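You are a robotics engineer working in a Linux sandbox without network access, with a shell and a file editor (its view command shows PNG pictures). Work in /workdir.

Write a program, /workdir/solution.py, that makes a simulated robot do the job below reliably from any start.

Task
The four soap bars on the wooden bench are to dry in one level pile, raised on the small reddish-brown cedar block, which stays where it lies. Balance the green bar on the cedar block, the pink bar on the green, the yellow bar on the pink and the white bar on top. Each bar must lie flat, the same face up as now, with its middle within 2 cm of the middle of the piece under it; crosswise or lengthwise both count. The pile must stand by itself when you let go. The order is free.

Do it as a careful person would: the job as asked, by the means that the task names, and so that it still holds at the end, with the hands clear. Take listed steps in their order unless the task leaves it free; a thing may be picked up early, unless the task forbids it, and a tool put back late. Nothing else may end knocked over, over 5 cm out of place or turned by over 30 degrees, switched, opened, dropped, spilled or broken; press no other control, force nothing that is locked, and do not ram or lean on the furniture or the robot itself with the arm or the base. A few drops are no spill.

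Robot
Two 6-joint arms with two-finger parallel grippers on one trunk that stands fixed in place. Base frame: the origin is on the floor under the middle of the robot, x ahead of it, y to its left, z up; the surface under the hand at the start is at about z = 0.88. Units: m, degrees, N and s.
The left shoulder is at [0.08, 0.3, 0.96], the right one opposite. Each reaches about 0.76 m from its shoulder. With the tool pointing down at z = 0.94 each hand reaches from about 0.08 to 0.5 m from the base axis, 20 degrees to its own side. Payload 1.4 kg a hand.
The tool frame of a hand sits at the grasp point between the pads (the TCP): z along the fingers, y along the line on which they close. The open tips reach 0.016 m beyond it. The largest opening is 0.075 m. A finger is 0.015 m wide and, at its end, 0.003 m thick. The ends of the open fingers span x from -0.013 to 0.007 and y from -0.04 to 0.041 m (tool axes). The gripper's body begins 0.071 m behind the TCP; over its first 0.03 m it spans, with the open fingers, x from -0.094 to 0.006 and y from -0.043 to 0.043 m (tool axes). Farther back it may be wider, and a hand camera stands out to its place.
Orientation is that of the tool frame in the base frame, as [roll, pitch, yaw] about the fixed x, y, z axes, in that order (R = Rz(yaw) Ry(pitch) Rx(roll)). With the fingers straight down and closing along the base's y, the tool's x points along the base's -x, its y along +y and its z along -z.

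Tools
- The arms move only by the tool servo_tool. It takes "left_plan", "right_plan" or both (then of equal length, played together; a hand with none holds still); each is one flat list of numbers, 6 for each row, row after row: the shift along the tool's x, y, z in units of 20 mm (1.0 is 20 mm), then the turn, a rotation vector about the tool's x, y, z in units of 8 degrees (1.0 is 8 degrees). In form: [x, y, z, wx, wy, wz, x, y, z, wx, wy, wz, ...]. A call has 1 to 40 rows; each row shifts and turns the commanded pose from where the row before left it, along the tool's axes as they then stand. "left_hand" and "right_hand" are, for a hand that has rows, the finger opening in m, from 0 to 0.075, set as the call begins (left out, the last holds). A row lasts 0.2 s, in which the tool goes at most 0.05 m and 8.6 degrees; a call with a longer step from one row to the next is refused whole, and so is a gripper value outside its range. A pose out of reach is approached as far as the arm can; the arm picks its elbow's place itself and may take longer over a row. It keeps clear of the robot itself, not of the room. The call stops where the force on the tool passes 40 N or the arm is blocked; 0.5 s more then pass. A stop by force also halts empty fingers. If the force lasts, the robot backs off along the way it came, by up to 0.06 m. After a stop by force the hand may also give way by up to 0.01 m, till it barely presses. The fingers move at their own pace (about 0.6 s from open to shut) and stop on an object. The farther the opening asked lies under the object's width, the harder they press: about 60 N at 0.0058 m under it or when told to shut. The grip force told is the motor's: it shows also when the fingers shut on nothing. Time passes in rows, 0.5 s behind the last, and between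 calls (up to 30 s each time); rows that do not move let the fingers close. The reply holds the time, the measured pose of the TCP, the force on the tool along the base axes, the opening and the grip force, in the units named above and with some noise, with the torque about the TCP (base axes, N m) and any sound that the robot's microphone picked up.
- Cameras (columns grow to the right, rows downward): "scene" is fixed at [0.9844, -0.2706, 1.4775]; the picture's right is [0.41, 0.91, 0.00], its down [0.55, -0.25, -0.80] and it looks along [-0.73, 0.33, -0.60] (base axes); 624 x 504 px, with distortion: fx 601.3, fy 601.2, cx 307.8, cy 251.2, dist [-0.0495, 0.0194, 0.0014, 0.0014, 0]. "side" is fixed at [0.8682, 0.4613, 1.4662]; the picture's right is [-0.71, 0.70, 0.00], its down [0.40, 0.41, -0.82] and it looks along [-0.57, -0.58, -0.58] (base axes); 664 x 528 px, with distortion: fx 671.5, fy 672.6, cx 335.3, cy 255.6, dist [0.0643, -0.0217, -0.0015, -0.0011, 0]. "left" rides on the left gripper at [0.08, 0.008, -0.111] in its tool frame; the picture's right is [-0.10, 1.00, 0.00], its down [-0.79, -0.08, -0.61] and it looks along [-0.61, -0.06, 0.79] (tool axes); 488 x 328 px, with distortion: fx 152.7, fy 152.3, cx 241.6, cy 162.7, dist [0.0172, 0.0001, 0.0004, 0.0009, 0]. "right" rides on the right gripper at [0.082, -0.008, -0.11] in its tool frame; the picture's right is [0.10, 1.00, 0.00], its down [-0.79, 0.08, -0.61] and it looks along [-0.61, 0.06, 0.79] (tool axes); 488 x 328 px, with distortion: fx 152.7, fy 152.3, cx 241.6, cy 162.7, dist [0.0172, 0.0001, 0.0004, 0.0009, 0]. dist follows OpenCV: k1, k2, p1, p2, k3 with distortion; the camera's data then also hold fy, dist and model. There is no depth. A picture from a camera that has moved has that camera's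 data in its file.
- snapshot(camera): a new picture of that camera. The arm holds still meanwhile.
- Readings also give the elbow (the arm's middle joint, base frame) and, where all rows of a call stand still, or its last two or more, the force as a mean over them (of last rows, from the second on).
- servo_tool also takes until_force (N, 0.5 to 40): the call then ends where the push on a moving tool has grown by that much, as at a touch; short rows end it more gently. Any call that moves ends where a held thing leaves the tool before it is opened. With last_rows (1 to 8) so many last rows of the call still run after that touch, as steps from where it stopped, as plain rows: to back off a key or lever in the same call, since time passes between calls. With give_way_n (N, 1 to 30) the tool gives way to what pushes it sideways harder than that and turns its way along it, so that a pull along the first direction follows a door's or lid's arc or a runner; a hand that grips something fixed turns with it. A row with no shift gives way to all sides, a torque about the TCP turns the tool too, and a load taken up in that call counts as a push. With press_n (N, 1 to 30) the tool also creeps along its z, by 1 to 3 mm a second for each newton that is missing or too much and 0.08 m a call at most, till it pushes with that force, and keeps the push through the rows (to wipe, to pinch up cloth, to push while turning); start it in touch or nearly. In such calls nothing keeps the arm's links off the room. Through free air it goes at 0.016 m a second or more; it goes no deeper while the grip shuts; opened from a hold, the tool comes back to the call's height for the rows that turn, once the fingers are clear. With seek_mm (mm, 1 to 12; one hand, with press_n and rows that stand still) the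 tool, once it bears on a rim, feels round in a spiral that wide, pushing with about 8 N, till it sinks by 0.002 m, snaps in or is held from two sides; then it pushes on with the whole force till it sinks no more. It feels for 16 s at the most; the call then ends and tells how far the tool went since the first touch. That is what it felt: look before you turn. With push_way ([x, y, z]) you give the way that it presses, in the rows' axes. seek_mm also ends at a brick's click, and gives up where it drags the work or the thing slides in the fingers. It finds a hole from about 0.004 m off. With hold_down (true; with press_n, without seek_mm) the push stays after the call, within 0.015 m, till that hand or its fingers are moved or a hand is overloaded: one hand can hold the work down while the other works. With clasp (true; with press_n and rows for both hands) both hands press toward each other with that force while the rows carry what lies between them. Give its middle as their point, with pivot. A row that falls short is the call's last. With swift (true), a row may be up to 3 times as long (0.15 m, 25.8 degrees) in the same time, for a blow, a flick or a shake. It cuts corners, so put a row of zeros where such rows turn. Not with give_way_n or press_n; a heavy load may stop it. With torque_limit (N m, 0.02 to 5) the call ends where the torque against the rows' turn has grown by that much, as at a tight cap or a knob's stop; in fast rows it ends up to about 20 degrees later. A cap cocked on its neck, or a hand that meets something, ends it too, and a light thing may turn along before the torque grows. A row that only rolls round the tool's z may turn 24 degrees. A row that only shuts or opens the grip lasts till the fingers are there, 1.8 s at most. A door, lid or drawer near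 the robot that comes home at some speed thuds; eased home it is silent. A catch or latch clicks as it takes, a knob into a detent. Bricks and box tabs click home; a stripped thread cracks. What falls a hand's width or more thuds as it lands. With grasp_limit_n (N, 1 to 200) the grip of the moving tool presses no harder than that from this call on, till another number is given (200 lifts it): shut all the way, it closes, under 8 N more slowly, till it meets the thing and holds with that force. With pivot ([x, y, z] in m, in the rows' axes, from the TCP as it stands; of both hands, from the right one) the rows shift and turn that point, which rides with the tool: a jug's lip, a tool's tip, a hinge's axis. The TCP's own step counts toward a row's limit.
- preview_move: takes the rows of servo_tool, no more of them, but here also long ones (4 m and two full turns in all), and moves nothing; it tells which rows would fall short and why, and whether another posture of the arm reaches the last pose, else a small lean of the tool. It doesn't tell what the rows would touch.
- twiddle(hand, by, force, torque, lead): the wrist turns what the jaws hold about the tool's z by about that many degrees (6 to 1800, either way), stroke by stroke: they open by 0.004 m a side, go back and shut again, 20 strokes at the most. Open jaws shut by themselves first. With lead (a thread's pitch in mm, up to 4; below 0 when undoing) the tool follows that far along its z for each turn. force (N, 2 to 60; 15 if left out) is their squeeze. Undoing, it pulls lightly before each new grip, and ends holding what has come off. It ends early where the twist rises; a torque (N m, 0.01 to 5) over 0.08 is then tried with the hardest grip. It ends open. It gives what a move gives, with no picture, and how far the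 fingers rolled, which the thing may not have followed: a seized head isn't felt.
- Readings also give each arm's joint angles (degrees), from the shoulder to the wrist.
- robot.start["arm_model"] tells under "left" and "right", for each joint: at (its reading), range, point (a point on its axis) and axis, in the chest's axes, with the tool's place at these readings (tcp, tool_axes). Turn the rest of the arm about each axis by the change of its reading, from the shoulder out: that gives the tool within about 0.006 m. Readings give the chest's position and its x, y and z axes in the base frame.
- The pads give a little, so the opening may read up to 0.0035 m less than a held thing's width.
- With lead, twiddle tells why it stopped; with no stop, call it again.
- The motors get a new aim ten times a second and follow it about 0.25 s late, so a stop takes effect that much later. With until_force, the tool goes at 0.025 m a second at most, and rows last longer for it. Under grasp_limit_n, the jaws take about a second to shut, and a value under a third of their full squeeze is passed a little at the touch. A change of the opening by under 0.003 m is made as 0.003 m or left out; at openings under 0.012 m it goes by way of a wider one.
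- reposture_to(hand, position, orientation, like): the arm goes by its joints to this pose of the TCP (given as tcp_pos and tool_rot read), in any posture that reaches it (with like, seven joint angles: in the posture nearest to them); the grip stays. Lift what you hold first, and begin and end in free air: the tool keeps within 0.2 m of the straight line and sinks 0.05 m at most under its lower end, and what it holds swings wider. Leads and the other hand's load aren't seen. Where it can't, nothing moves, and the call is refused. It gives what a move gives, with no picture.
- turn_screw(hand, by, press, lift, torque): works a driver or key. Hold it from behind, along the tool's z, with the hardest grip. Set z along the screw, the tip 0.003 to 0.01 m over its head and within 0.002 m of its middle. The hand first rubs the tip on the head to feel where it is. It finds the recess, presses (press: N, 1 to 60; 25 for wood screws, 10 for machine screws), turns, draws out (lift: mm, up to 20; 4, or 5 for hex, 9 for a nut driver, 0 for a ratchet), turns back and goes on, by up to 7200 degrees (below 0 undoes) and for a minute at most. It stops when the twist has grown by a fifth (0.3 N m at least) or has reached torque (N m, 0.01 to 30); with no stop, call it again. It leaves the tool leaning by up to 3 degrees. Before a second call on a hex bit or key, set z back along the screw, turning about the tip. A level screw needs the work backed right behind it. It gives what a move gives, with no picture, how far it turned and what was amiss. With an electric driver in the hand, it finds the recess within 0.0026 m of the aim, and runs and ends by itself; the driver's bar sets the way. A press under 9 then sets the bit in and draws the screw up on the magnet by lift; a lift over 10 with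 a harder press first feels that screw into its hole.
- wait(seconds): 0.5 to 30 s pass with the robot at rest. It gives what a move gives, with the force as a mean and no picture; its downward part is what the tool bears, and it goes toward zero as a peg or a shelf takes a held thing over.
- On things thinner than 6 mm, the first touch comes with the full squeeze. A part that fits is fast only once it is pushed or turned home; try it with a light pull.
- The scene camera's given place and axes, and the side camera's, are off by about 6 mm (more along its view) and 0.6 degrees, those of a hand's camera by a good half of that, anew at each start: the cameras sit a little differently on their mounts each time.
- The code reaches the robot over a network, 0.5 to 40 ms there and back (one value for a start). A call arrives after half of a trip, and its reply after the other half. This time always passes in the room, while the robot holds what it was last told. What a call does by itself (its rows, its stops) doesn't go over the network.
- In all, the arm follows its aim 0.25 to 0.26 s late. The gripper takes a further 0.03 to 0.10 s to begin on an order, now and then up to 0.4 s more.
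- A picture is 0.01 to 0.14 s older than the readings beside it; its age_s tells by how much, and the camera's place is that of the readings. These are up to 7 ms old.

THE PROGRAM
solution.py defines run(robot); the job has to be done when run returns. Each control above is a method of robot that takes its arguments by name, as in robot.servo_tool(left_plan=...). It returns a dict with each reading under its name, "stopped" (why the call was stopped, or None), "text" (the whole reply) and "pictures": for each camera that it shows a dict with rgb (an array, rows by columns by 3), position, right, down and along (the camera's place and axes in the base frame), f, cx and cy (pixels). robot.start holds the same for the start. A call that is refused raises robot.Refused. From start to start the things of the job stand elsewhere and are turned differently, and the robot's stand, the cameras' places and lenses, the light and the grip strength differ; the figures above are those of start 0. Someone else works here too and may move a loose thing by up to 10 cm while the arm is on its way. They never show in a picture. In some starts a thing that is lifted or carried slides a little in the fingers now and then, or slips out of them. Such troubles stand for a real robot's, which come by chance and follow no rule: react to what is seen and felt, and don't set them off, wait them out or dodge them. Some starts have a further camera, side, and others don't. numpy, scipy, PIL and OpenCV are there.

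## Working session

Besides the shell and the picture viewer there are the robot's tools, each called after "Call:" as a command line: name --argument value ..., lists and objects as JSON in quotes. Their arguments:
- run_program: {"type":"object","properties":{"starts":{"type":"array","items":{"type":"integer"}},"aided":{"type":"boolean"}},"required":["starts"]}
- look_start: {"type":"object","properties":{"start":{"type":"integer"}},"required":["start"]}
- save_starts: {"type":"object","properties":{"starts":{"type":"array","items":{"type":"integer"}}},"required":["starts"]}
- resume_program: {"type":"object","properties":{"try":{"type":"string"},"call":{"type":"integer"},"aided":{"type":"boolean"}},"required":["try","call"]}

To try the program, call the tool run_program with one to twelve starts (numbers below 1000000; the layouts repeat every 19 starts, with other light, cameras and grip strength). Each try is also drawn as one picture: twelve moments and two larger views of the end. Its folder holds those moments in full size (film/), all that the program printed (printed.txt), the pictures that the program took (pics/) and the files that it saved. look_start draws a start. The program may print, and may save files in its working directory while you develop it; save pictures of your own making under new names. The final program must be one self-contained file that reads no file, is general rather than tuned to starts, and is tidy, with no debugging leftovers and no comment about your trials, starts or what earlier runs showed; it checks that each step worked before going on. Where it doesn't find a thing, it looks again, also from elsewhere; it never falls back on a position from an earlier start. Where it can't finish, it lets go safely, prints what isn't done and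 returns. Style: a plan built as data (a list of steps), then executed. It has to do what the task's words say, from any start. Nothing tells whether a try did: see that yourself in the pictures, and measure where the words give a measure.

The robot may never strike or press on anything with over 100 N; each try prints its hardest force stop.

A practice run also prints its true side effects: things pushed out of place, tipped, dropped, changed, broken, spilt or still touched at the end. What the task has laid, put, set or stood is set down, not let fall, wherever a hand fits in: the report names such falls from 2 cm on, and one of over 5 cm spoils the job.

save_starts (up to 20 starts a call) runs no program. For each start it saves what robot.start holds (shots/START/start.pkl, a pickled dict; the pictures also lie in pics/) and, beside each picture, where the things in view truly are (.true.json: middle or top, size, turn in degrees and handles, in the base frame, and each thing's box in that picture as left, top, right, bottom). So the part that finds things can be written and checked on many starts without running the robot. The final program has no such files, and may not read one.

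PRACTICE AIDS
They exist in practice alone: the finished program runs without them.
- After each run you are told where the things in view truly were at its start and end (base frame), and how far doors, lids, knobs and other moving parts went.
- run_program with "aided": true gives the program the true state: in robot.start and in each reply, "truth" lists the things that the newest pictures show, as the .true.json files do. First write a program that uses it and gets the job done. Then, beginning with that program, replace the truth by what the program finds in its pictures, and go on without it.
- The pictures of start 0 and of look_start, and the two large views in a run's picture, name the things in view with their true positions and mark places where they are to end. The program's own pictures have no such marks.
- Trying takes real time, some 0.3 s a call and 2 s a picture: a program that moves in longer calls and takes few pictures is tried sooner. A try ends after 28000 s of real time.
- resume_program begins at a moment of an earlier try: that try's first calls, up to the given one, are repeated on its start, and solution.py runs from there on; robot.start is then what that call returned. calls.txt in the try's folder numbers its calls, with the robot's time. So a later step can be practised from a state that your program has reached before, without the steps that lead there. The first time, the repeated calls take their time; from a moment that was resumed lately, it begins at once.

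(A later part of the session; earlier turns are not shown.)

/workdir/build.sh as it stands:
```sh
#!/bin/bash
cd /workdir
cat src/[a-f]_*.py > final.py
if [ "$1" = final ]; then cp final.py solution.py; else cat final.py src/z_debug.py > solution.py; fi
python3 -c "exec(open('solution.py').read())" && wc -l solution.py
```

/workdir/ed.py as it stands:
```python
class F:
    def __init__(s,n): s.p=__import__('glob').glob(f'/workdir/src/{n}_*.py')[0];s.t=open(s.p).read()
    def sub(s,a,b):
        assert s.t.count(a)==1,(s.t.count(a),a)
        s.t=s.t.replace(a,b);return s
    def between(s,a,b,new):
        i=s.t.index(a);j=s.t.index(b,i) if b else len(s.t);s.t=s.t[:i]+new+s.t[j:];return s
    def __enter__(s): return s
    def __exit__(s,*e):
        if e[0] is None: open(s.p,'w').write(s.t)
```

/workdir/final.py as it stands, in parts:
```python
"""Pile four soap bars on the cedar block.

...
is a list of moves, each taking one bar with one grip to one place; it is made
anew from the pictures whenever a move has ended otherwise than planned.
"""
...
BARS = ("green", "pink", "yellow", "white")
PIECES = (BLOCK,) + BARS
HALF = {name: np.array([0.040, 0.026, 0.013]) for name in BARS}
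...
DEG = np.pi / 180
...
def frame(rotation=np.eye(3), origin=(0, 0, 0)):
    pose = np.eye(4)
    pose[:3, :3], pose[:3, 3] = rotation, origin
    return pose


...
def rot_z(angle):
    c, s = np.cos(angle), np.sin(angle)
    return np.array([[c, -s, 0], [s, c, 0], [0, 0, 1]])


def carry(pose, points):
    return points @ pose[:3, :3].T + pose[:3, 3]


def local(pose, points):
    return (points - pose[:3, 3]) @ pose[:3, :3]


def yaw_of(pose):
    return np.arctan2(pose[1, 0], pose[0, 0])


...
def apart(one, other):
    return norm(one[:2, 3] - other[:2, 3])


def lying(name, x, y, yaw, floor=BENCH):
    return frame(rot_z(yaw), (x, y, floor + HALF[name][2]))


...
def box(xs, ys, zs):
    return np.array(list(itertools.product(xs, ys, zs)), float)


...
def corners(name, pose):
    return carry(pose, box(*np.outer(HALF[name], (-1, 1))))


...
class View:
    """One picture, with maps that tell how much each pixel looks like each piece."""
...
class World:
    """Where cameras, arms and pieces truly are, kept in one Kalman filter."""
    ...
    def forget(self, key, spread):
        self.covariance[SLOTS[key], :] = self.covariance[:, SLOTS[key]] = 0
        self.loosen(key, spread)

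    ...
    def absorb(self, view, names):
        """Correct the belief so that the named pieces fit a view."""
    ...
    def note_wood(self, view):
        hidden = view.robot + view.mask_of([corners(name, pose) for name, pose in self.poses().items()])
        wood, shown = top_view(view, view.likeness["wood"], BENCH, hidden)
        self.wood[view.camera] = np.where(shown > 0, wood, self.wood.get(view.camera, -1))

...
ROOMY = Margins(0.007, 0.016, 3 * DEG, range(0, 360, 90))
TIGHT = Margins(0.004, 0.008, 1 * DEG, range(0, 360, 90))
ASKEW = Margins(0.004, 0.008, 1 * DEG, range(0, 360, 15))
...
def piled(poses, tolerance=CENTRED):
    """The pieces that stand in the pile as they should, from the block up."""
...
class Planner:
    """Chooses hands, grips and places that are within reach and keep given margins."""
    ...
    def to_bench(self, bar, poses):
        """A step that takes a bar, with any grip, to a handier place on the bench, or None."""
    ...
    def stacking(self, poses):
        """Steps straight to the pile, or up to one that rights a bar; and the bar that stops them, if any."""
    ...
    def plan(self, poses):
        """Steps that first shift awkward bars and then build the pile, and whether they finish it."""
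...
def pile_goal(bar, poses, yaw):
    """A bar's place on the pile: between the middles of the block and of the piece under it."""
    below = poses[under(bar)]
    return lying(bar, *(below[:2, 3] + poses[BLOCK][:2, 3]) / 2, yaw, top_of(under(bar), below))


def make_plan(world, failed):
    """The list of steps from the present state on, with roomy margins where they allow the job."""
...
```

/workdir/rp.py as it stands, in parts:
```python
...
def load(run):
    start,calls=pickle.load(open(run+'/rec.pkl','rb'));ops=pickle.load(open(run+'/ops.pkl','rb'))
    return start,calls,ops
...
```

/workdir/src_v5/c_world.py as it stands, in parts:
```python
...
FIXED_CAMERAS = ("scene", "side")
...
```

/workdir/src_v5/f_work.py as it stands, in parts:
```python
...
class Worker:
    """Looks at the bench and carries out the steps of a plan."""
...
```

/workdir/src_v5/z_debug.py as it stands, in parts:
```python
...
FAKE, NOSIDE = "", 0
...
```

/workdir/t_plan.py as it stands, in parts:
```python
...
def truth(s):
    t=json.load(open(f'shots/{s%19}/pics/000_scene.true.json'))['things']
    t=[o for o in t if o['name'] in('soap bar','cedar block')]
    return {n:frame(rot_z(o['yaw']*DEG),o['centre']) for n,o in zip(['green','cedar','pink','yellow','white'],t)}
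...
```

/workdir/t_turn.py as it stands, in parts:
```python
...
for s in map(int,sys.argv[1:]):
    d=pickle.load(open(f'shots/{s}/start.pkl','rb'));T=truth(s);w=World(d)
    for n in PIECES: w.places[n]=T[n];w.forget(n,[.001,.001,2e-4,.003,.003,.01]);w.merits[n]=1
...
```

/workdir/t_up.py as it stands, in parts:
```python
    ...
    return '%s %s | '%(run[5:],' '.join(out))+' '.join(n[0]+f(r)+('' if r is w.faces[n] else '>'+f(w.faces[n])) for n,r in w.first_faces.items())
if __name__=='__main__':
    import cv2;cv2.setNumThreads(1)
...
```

```bash
cd /workdir; cat > t_mc.py <<'E'
"""planner completeness with a bar fallen beside the pile: t_mc.py N SEED"""
import sys,json,pickle,time,final as S,numpy as np,cv2
from final import *
from multiprocessing import Pool
def truth(s):
    t=json.load(open(f'shots/{s%19}/pics/000_scene.true.json'))['things']
    t=[o for o in t if o['name'] in('soap bar','cedar block')]
    return {n:frame(rot_z(o['yaw']*DEG),o['centre']) for n,o in zip(['green','cedar','pink','yellow','white'],t)}
def world(s):
    d=pickle.load(open(f'shots/{s}/start.pkl','rb'));T=truth(s);w=World(d)
    for n in PIECES: w.places[n]=T[n];w.forget(n,[.001,.001,2e-4,.003,.003,.01]);w.merits[n]=1
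    for c in('scene','side'):
        v=View(c,d['pictures'][c]);w.absorb(v,list(PIECES));w.note_wood(v)
    w.places=dict(T);return w,T
def show(st):
    g=st.grip
    return '%s%s%s'%(st.bar[0],st.hand[0].upper(),'^' if st.onto else '>'+st.action[:2])
def boxgap(n,p,o,q):
    pts=carry(p,box(np.linspace(-1,1,21),np.linspace(-1,1,15),(0,))*HALF[n]);b=np.abs(local(q,pts)[:,:2])-HALF[o][:2]
    return (norm(np.maximum(b,0),axis=1)+np.minimum(b.max(1),0)).min()
def case(i):
    rng=np.random.default_rng(i);s=i%19;w,T=world(s)
    if i<0:
        w,T=world(3);T.update(green=lying('green',.501,.06,-170*DEG,.896),pink=lying('pink',.501,.053,-175*DEG,.922),yellow=lying('yellow',.533,-.009,177*DEG));w.places=dict(T);return w,T,'yellow',2,0
    k=rng.integers(0,4);yaw=yaw_of(T['cedar'])
    for b in BARS[:k]: T[b]=pile_goal(b,T,yaw+rng.integers(2)*np.pi/2)
    bar=BARS[k];want=rng.uniform(0,.025)
    for _ in range(20000):
        a=rng.uniform(-1.9,1.9)+np.pi;r=rng.uniform(.04,.12);x,y=T['cedar'][:2,3]+r*np.array([np.cos(a),np.sin(a)])
        p=lying(bar,x,y,rng.normal(0,.7))
        g=[boxgap(bar,p,o,T[o]) for o in PIECES[:min(k,1)+1]]
        if abs(min(g)-want)<.002 and min(g)>=0 and x>.36 and all(boxgap(bar,p,o,T[o])>0 for o in BARS[k+1:]): break
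    T[bar]=p;w.places=dict(T);return w,T,bar,k,want
def one(i):
    w,T,bar,k,gap=case(i);t0=time.process_time();p=make_plan(w,[])
    ok=bool(p) and p[-1].bar=='white' and p[-1].action=='pile'
    return i,ok,k,gap,time.process_time()-t0,' '.join(map(show,p)),T,bar
def draw(T,bar,txt):
    im=np.full((200,200,3),60,np.uint8);c=T['cedar'][:2,3]
    col=dict(cedar=(40,70,150),green=(60,160,60),pink=(180,130,240),yellow=(40,210,230),white=(240,240,240))
    for n in sorted(T,key=lambda n:T[n][2,3]):
        P=corners(n,T[n])[[0,2,6,4],:2]-c;px=np.c_[100-P[:,1]*650,100-P[:,0]*650].round().astype(np.int32)
        cv2.fillConvexPoly(im,px,col[n]);cv2.polylines(im,[px],True,(0,0,0))
    cv2.putText(im,txt,(2,12),0,.4,(255,255,0));cv2.rectangle(im,(0,0),(199,199),(0,0,0));return im
if __name__=='__main__':
    cv2.setNumThreads(1)
    ids=[-1]+list(range(int(sys.argv[2]),int(sys.argv[2])+int(sys.argv[1]))) if len(sys.argv)==3 else list(map(int,sys.argv[2:]))
    def safe(i): return i
    with Pool(2) as p: R=p.map(one,ids,1)
    bad=[r for r in R if not r[1]]
    print(len(R),'cases, unsolved',len(bad),[r[0] for r in bad],'max time %.0f'%max(r[4] for r in R));print(R[0][:6])
    pickle.dump(R,open('mc.pkl','wb'))
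    I=[draw(r[6],r[7],'%d k%d x%.2f'%(r[0],r[2],r[6]['cedar'][0,3])) for r in bad[:32]]
    if I:
        while len(I)%8: I.append(I[0]*0)
        cv2.imwrite('m.png',np.vstack([np.hstack(I[i:i+8]) for i in range(0,len(I),8)]))
E
sed -i 's/rng=np.random.default_rng(i)/rng=np.random.default_rng(abs(i))/' t_mc.py; time python t_mc.py 114 0
```

```text
115 cases, unsolved 14 [-1, 0, 22, 25, 39, 43, 44, 52, 58, 66, 80, 85, 87, 100] max time 7
(-1, False, 2, 0, 1.398169322, '')
real	1m6.764s
user	2m10.537s
sys	0m1.530s
```

View /workdir/m.png

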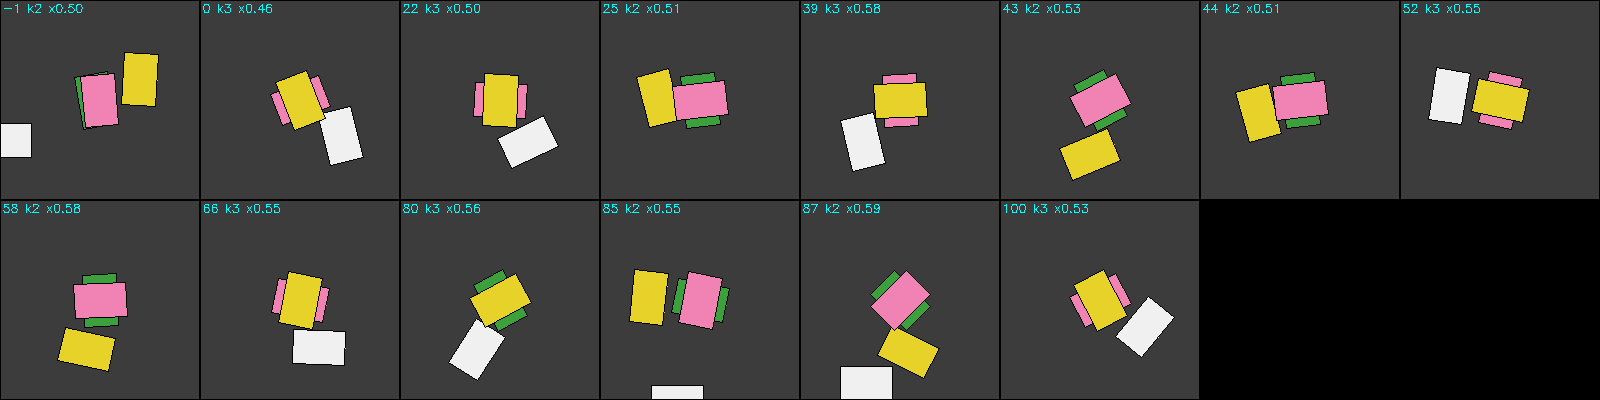

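```bash
cd /workdir; python - <<'E'
from ed import F
with F('d') as d:
    d.between("    def plan(self, poses):","def pile_goal(",'''    def plan(self, poses, unpiling):
        """Steps that first shift awkward bars, with unpiling also piled ones, and then build the pile; or None."""
        shifts, poses = [], dict(poses)
        while len(shifts) <= MOST_SHIFTS:
            steps, stuck = self.stacking(poses)
            if stuck is None:
                return shifts + steps
            moved = [step.bar for step in shifts]
            loose = [bar for bar in BARS if (unpiling or bar == stuck or bar not in piled(poses))
                     and apart(poses[bar], poses[stuck]) < 0.16]
            loose.sort(key=lambda bar: (moved.count(bar), apart(poses[bar], poses[stuck])))
            step = next(filter(None, (self.to_bench(bar, poses) for bar in loose if moved.count(bar) < 2)), None)
            if step is None:
                break
            shifts.append(step)
            poses[step.bar] = step.goal
        return None


''')
    d.between("def make_plan(",None,'''def make_plan(world, failed):
    """The list of steps from the present state on: the safest that does the job, else what can be piled at once."""
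    for unpiling, margins in itertools.product((False, True), (ROOMY, TIGHT, ASKEW)):
        steps = Planner(world, margins, failed).plan(world.poses(), unpiling)
        if steps is not None:
            return steps
    return Planner(world, ASKEW, failed).stacking(world.poses())[0]
''')
    d.sub("CENTRED = 0.011\n","CENTRED = 0.011\nMOST_SHIFTS = 6\n")
E
cat src/[a-f]_*.py > final.py; time python t_mc.py 228 0; python - <<'E'
import pickle
for r in pickle.load(open('/workdir/mc.pkl','rb')):
    if r[0] in [-1, 0, 22, 25, 39, 43, 44, 52, 58, 66, 80, 85, 87, 100]: print(r[0],r[2],'%.1f'%r[4],r[5])
E
```

```text
229 cases, unsolved 3 [0, 178, 192] max time 21
(-1, True, 2, 0, 3.815178168, 'pL>sh gL>sh yR>sh gL^ pL^ yR^ wL^')
-1 2 3.8 pL>sh gL>sh yR>sh gL^ pL^ yR^ wL^
0 3 10.2 
22 3 3.7 yL>sh pL>sh wR>sh pL^ yL^ wL^
25 2 20.6 pR>sh gR>sh yR>sh gR^ pR^ yR^ wR^
39 3 1.3 yL>sh pL>sh gL>sh gL^ pL^ yL^ wL^
43 2 2.3 pL>sh gR>sh gL^ pR^ yL^ wL^
44 2 3.6 pR>sh gR>sh yR>sh gR^ pR^ yR^ wR^
52 3 3.7 yR>sh pR>sh gR>sh wL>sh gR^ pR^ yL^ wL^
58 2 8.9 pL>sh gL>sh yL>sh gL^ pL^ yL^ wL^
66 3 3.3 yL>sh pR>sh gL>sh wR>sh gL^ pL^ yL^ wL^
80 3 4.0 yL>sh pL>sh gR>sh wL>sh gR^ pL^ yR^ wR^
85 2 2.5 pL>sh gR>sh yL>sh gL^ pL^ yL^ wL^
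87 2 9.2 pL>sh gR>sh yR>sh gR^ pL^ yL^ wL^
100 3 3.2 yR>sh pL>sh wR>sh pR^ yR^ wR^
real	3m2.262s
user	5m58.194s
sys	0m3.001s
```

View /workdir/m.png

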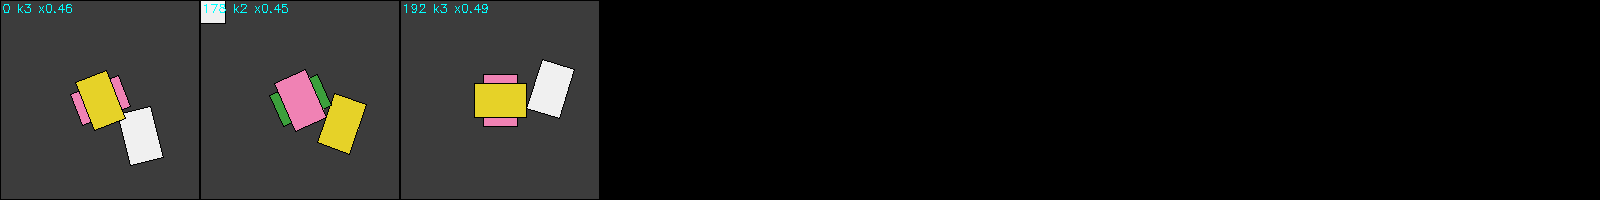

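```bash
cd /workdir; ./build.sh; grep -n "^FAKE" solution.py
```

```text
1755 solution.py
1616:FAKE, NOSIDE = "", 0
```

Call:
run_program --starts '[903377]'

```text
start 903377: the program ran to its end; ended at 258 s after 204 calls; force stops 0; side effects: none; picture: runs/027_start903377/film.png
truly, at the start (base frame, m): soap bar middle [0.56, -0.172, 0.893], turned -180.0 degrees; cedar block middle [0.501, 0.052, 0.888], turned 178.0 degrees; soap bar middle [0.557, 0.192, 0.893], turned 90.0 degrees; soap bar middle [0.534, -0.074, 0.893], turned -180.0 degrees; soap bar middle [0.44, 0.198, 0.893], turned 90.0 degrees; folded glasses middle [0.657, 0.28, 0.901], turned -80.0 degrees; denim pocket middle [0.664, -0.417, 0.881], its own corners [[0.737, -0.496, 0.881], [0.741, -0.349, 0.881], [0.594, -0.341, 0.883], [0.59, -0.488, 0.881]], 100% lying open; rechargeable battery middle [0.687, 0.404, 0.901], turned -90.0 degrees; rechargeable battery middle [0.687, 0.42, 0.901], turned -90.0 degrees; bobbin winder power switch middle [0.639, 0.525, 0.897], turned to -0.0 degrees (shut 0.0, open 50.0); laundry card middle [0.657, -0.075, 0.88], turned -90.0 degrees; leather tab middle [0.717, -0.2, 0.882], turned -85.0 degrees; bobbin winder middle [0.687, 0.471, 0.922], turned -90.0 degrees; thread spool middle [0.699, 0.455, 0.942], turned 90.0 degrees; iron-on patch middle [0.652, -0.57, 0.881], turned -82.0 degrees; battery drawer middle [0.715, -0.245, 0.723], slid to 0.0 (shut 0.0, open 0.52)
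truly, at the end (base frame, m): soap bar middle [0.502, 0.054, 0.909], turned 179.0 degrees; cedar block middle [0.501, 0.052, 0.888], turned 178.0 degrees; soap bar middle [0.501, 0.052, 0.935], turned 179.0 degrees; soap bar middle [0.502, 0.052, 0.961], turned 180.0 degrees; soap bar middle [0.502, 0.053, 0.987], turned -180.0 degrees; denim pocket middle [0.664, -0.417, 0.881], its own corners [[0.737, -0.496, 0.881], [0.741, -0.349, 0.881], [0.594, -0.341, 0.883], [0.59, -0.488, 0.881]], 100% lying open; bobbin winder power switch middle [0.639, 0.525, 0.897], turned to -0.0 degrees (shut 0.0, open 50.0)
truly, parts that move: bobbin winder power switch turns from 0 (shut) to 50 (open) degrees: -0 at the start, -0 to -0 on the way, -0 at the end; battery drawer slides from 0 (shut) to 520 (open) mm: 0 at the start, 0 to 0 on the way, 0 at the end; battery tester test button slides from 0 (shut) to 3 (open) mm: -0 at the start, -0 to -0 on the way, -0 at the end; button drawer slides from 0 (shut) to 520 (open) mm: 0 at the start, 0 to 0 on the way, 0 at the end; eyelet press lever turns from 0 (shut) to 28 (open) degrees: -0 at the start, -0 to -0 on the way, -0 at the end; label printer print button slides from 0 (shut) to 3 (open) mm: -0 at the start, -0 to -0 on the way, -0 at the end; bobbin winder spindle turns from 0 (shut) to 360 (open) degrees: -0 at the start, -0 to -0 on the way, -0 at the end
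Setback: the white bar has slipped out.
Setback: the white bar has slipped out.
The four bars stand on the block.
```

```bash
cd /workdir; grep -n -E "PLAN|SETBACK|NEW-" runs/027_start903377/log.txt | cut -c1-200 | tail -9; grep -B7 "SETBACK" runs/027_start903377/log.txt | cut -c1-190 | grep -v SETBACK | tail -18
python - <<'E'
from ed import F
with F('z') as z:
    z.sub('''    if NOSIDE:''','''    if "seed" in FAKE:
        robot.start["pictures"] = {c: robot.snapshot(camera=c)["pictures"][c] for c in FIXED_CAMERAS}
        _ready = Worker.get_ready
        def ready(self):
            w = self.world
            for n, p in dict(cedar=lying("cedar", .501, .052, 179 * DEG), green=lying("green", .501, .06, -170 * DEG, .896), pink=lying("pink", .501, .053, -175 * DEG, .922)).items():
                w.places[n], w.merits[n], w.faces[n] = p, 1.0, {}; w.forget(n, (.001, .001, 2e-4, .003, .003, .01))
            _ready(self)
        Worker.get_ready = ready
    if NOSIDE:''')
    z.sub('FAKE, NOSIDE = "", 0','FAKE, NOSIDE = "seed", 0')
E
./build.sh
```

```text
25:PLAN pL45>s gR40^ pL25^ yR45^ wL35^
28:  see v009 left t=36 p0.97 w0.59 dtool [ 3.9  9.3 -9.2] NEW-cedar[513.   53.8 887.9] NEW-pink[571.1 193.  893. ] NEW-yellow[543.9 -72.6 893.1] NEW-white[453.2 199.7 893. ] faces g+ p+ y+ w+
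186:SETBACK the white bar has slipped out
194:  see v083 scene t=198 y1.00 w1.00 NEW-white[465.2 172.8 893. ] faces g+ p+ y+ w?
196:PLAN wL35^
211:SETBACK the white bar has slipped out
217:  see v091 scene t=221 y1.00 w1.00 NEW-white[471.5 167.2 893. ] faces g+ p+ y+ w?
219:PLAN wL35^
259:PLAN
  see v081 left t=185 w0.85 dtool [ 0.  -0.1 -0. ] held [456.7 185.  893.1] slant 0.2 inhand [-0.1 -0.7 10.2] faces g+ p+ y+ w+
  go l n=1 by [ 4.  -0.5 41.8] err [-2.4  0.1 -7. ] qerr [-13  45  77 -36 -29 -12] F [ 2.6  0.6 -1.2]
  see v082 left t=186 w0.85 dtool [-0.1 -0.1 -0.2] held [458.9 184.7 927.8] slant 5.0 inhand [ 0.  -0.7 10. ] faces g+ p+ y+ w+
#149 PUT ('white', 'left', (180, 35, 0, 0, 0, 0.075), 'yellow')
  go l n=1 by [ 0.4 -0.1  8.2] err [-0.6  0.5 -1.2] qerr [ 3 20 -6 25 -6 13] F [ 3.4  0.8 -1.7]
STOP stopped in row 8 (left hand): the held thing left the tool; the commanded pose is now the measured one
TEXT ['stopped in row 8 (left hand): the held thing left the tool; the commanded pose is now the measured one']
--
#162 TAKE ('white', 'left', (180, 35, 0, 0, 0, 0.075), 'yellow')
  go l n=1 by [ -3.1   2.  -32.1] err [ 1.6 -0.5 -0.2] qerr [ -3  14  -8 -31   2  23] F [-1.9 -0.1  1.2]
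  see v089 left t=208 w0.97 dtool [-0.3 -0.3  0.3] faces g+ p+ y+ w+
  jaws 0.0 -> 0.0514 28.8
  see v090 left t=210 w0.93 dtool [ 0.1 -0.1 -0. ] held [464.9 173.5 893.3] slant 0.0 inhand [-0.  -0.4  9.6] faces g+ p+ y+ w+
STOP stopped in row 5 (left hand): the held thing left the tool; the commanded pose is now the measured one
TEXT ['stopped in row 5 (left hand): the held thing left the tool; the commanded pose is now the measured one']
1764 solution.py
```

Call:
resume_program --try "026_start903377" --call 119

```text
start 903377: the program ran to its end; ended at 481 s after 260 calls; force stops 0; side effects: none; picture: runs/028_start903377/film.png
truly, at the start (base frame, m): soap bar middle [0.56, -0.172, 0.893], turned -180.0 degrees; cedar block middle [0.501, 0.052, 0.888], turned 178.0 degrees; soap bar middle [0.557, 0.192, 0.893], turned 90.0 degrees; soap bar middle [0.534, -0.074, 0.893], turned -180.0 degrees; soap bar middle [0.44, 0.198, 0.893], turned 90.0 degrees; folded glasses middle [0.657, 0.28, 0.901], turned -80.0 degrees; denim pocket middle [0.664, -0.417, 0.881], its own corners [[0.737, -0.496, 0.881], [0.741, -0.349, 0.881], [0.594, -0.341, 0.883], [0.59, -0.488, 0.881]], 100% lying open; rechargeable battery middle [0.687, 0.404, 0.901], turned -90.0 degrees; rechargeable battery middle [0.687, 0.42, 0.901], turned -90.0 degrees; bobbin winder power switch middle [0.639, 0.525, 0.897], turned to -0.0 degrees (shut 0.0, open 50.0); laundry card middle [0.657, -0.075, 0.88], turned -90.0 degrees; leather tab middle [0.717, -0.2, 0.882], turned -85.0 degrees; bobbin winder middle [0.687, 0.471, 0.922], turned -90.0 degrees; thread spool middle [0.699, 0.455, 0.942], turned 90.0 degrees; iron-on patch middle [0.652, -0.57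, 0.881], turned -82.0 degrees; battery drawer middle [0.715, -0.245, 0.723], slid to 0.0 (shut 0.0, open 0.52)
truly, at the end (base frame, m): soap bar middle [0.499, 0.053, 0.909], turned -2.0 degrees; cedar block middle [0.501, 0.052, 0.888], turned 179.0 degrees; soap bar middle [0.501, 0.053, 0.935], turned 179.0 degrees; soap bar middle [0.501, 0.053, 0.961], turned 179.0 degrees; soap bar middle [0.5, 0.053, 0.987], turned 179.0 degrees; bobbin winder power switch middle [0.639, 0.525, 0.897], turned to -0.0 degrees (shut 0.0, open 50.0); denim pocket middle [0.664, -0.417, 0.881], its own corners [[0.737, -0.496, 0.881], [0.741, -0.349, 0.881], [0.594, -0.341, 0.883], [0.59, -0.488, 0.881]], 100% lying open
truly, parts that move: bobbin winder power switch turns from 0 (shut) to 50 (open) degrees: -0 at the start, -0 to -0 on the way, -0 at the end; battery drawer slides from 0 (shut) to 520 (open) mm: 0 at the start, 0 to 0 on the way, 0 at the end; battery tester test button slides from 0 (shut) to 3 (open) mm: -0 at the start, -0 to -0 on the way, -0 at the end; button drawer slides from 0 (shut) to 520 (open) mm: 0 at the start, 0 to 0 on the way, 0 at the end; eyelet press lever turns from 0 (shut) to 28 (open) degrees: -0 at the start, -0 to -0 on the way, -0 at the end; ultrasonic cleaner start button slides from 0 (shut) to 3 (open) mm: -0 at the start, -0 to -0 on the way, -0 at the end; label printer print button slides from 0 (shut) to 3 (open) mm: -0 at the start, -0 to -0 on the way, -0 at the end; bobbin winder spindle turns from 0 (shut) to 360 (open) degrees: -0 at the start, -0 to -0 on the way, -0 at the end
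Setback: the yellow bar has slipped out.
The four bars stand on the block.
```

```bash
cd /workdir; grep -n -E "PLAN|SETBACK|NEW-|state" runs/028_start903377/log.txt | cut -c1-200
```

```text
2:  see v001 scene t=0 p1.00 y0.93 w1.00 NEW-yellow[531.5  -8.4 893. ] NEW-white[441.3 198.2 893. ] faces g? p? y? w?
17:  state c[501.1  52.1 888. ]/179 g[501.3  59.9 909. ]/-170 p[500.8  53.1 935. ]/-175 y[531.6  -7.9 893. ]/-4 w[440.4 198.  893. ]/90
25:PLAN pL25>s gL25>s yR35>s gL25^ pL25^ yR45^ wL30^
56:  state c[501.4  51.7 888.1]/179 g[501.9  59.7 908.9]/-170 p[540.8 180.  893. ]/-180 y[532.   -8.2 893.1]/-4 w[440.5 197.9 893. ]/90
88:  state c[501.7  51.8 888. ]/179 g[451.5 -62.  893.1]/149 p[541.  179.7 893. ]/180 y[532.7  -8.8 893. ]/-3 w[440.3 197.7 893.1]/90
105:SETBACK the yellow bar has slipped out
111:  see v047 scene t=280 c0.93 g1.00 p1.00 w1.00 y1.00 NEW-yellow[529.8  -7.3 893. ] faces g+ p+ y? w+
113:PLAN gR25>s yR35>s gL25^ pL30^ yR40^ wL35^
144:  state c[501.5  51.9 887.9]/179 g[421.  -60.6 892.9]/-60 p[541.  179.8 893.1]/180 w[440.2 197.6 893.1]/90 y[529.8  -7.1 893.1]/176
177:  state c[501.2  51.9 887.8]/179 g[420.8 -60.7 893. ]/-60 p[540.9 179.7 893.1]/180 w[440.  197.5 893.1]/90 y[540.6 -59.2 893.1]/-166
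208:  state c[501.6  52.2 887.8]/179 g[500.2  52.4 908.8]/-2 p[541.8 179.3 893.1]/179 w[441.  197.8 893.1]/90 y[540.1 -59.5 893.2]/-167
240:  state c[502.   51.5 887.8]/178 g[500.3  52.5 908.7]/-2 p[501.1  51.7 934.7]/179 w[441.  197.5 893.1]/90 y[540.3 -59.6 893.2]/-167
276:  state c[501.8  51.  887.7]/179 g[500.   52.3 908.7]/-2 p[501.1  51.7 934.8]/179 w[441.  197.3 893.1]/90 y[501.5  52.  960.9]/179
310:  state c[502.   50.7 887.7]/179 g[500.2  52.2 908.7]/-2 p[501.5  51.5 934.7]/178 w[500.5  51.  987. ]/179 y[501.6  51.9 961. ]/179
318:PLAN
```

View /workdir/runs/028_start903377/film.png

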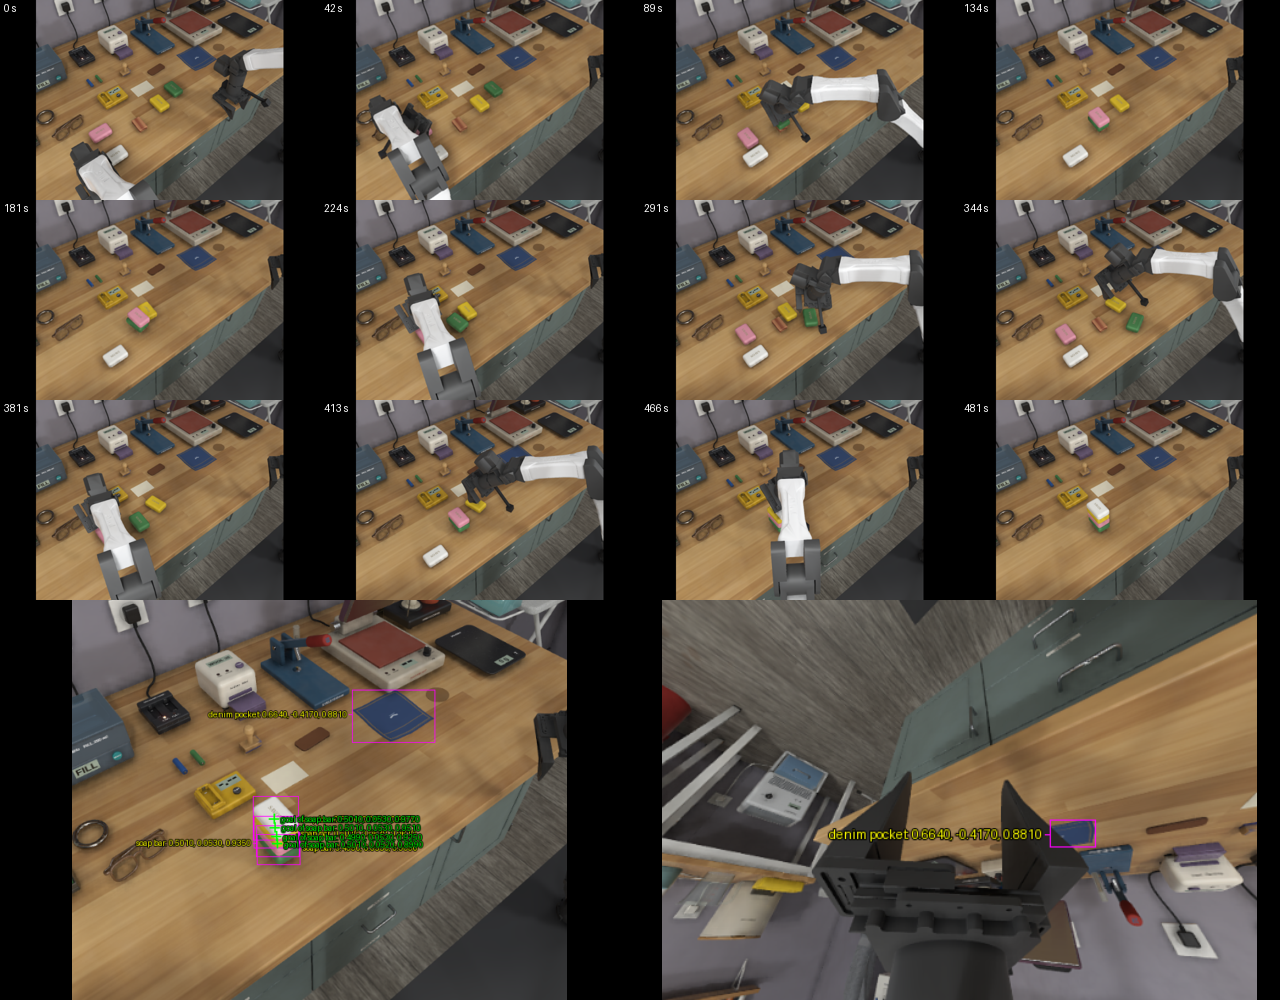

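```bash
cd /workdir; sed -i 's/FAKE, NOSIDE = "seed", 0/FAKE, NOSIDE = "", 0/' src/z_debug.py; ./build.sh final; rm -rf src_v6; cp -r src src_v6; awk 'length>120{print FNR": "length}' solution.py; grep -c -E "FAKE|DEV ONLY|pickle|open\(" solution.py; python - <<'E'
import pickle,sys
sys.argv=['x']
import t_mc,final as S
for s in range(19):
    w,T=t_mc.world(s);print(s,' '.join(map(t_mc.show,S.make_plan(w,[]))),end=' | ')
E
```

```text
1609 solution.py
0
0 gR^ pL^ yR^ wL^ | 1 gR>sh pL>sh gL^ pL^ yL^ wL^ | 2 yR>sh gR^ pL^ yR^ wR^ | 3 pL>sh gR^ pL^ yR^ wL^ | 4 gR^ pL^ yR^ wR^ | 5 gR^ pL^ yR^ wL^ | 6 gR^ pL^ yR^ wR^ | 7 wL>sh gR^ pL^ yR^ wL^ | 8 pL>sh gR^ pL^ yR^ wR^ | 9 pL>sh gL^ pL^ yL^ wL^ | 10 pL>sh gR^ pL^ yR^ wL^ | 11 gR^ pL^ yR^ wL^ | 12 pL>sh gR^ pL^ yR^ wL^ | 13 pL>sh gR^ pL^ yR^ wL^ | 14 gR^ pL^ yR^ wL^ | 15 gR^ pL^ yL^ wL^ | 16 gR^ pL^ yL^ wL^ | 17 wL>sh gR^ pL^ yL^ wL^ | 18 gR^ pL^ yL^ wL^ | 
```

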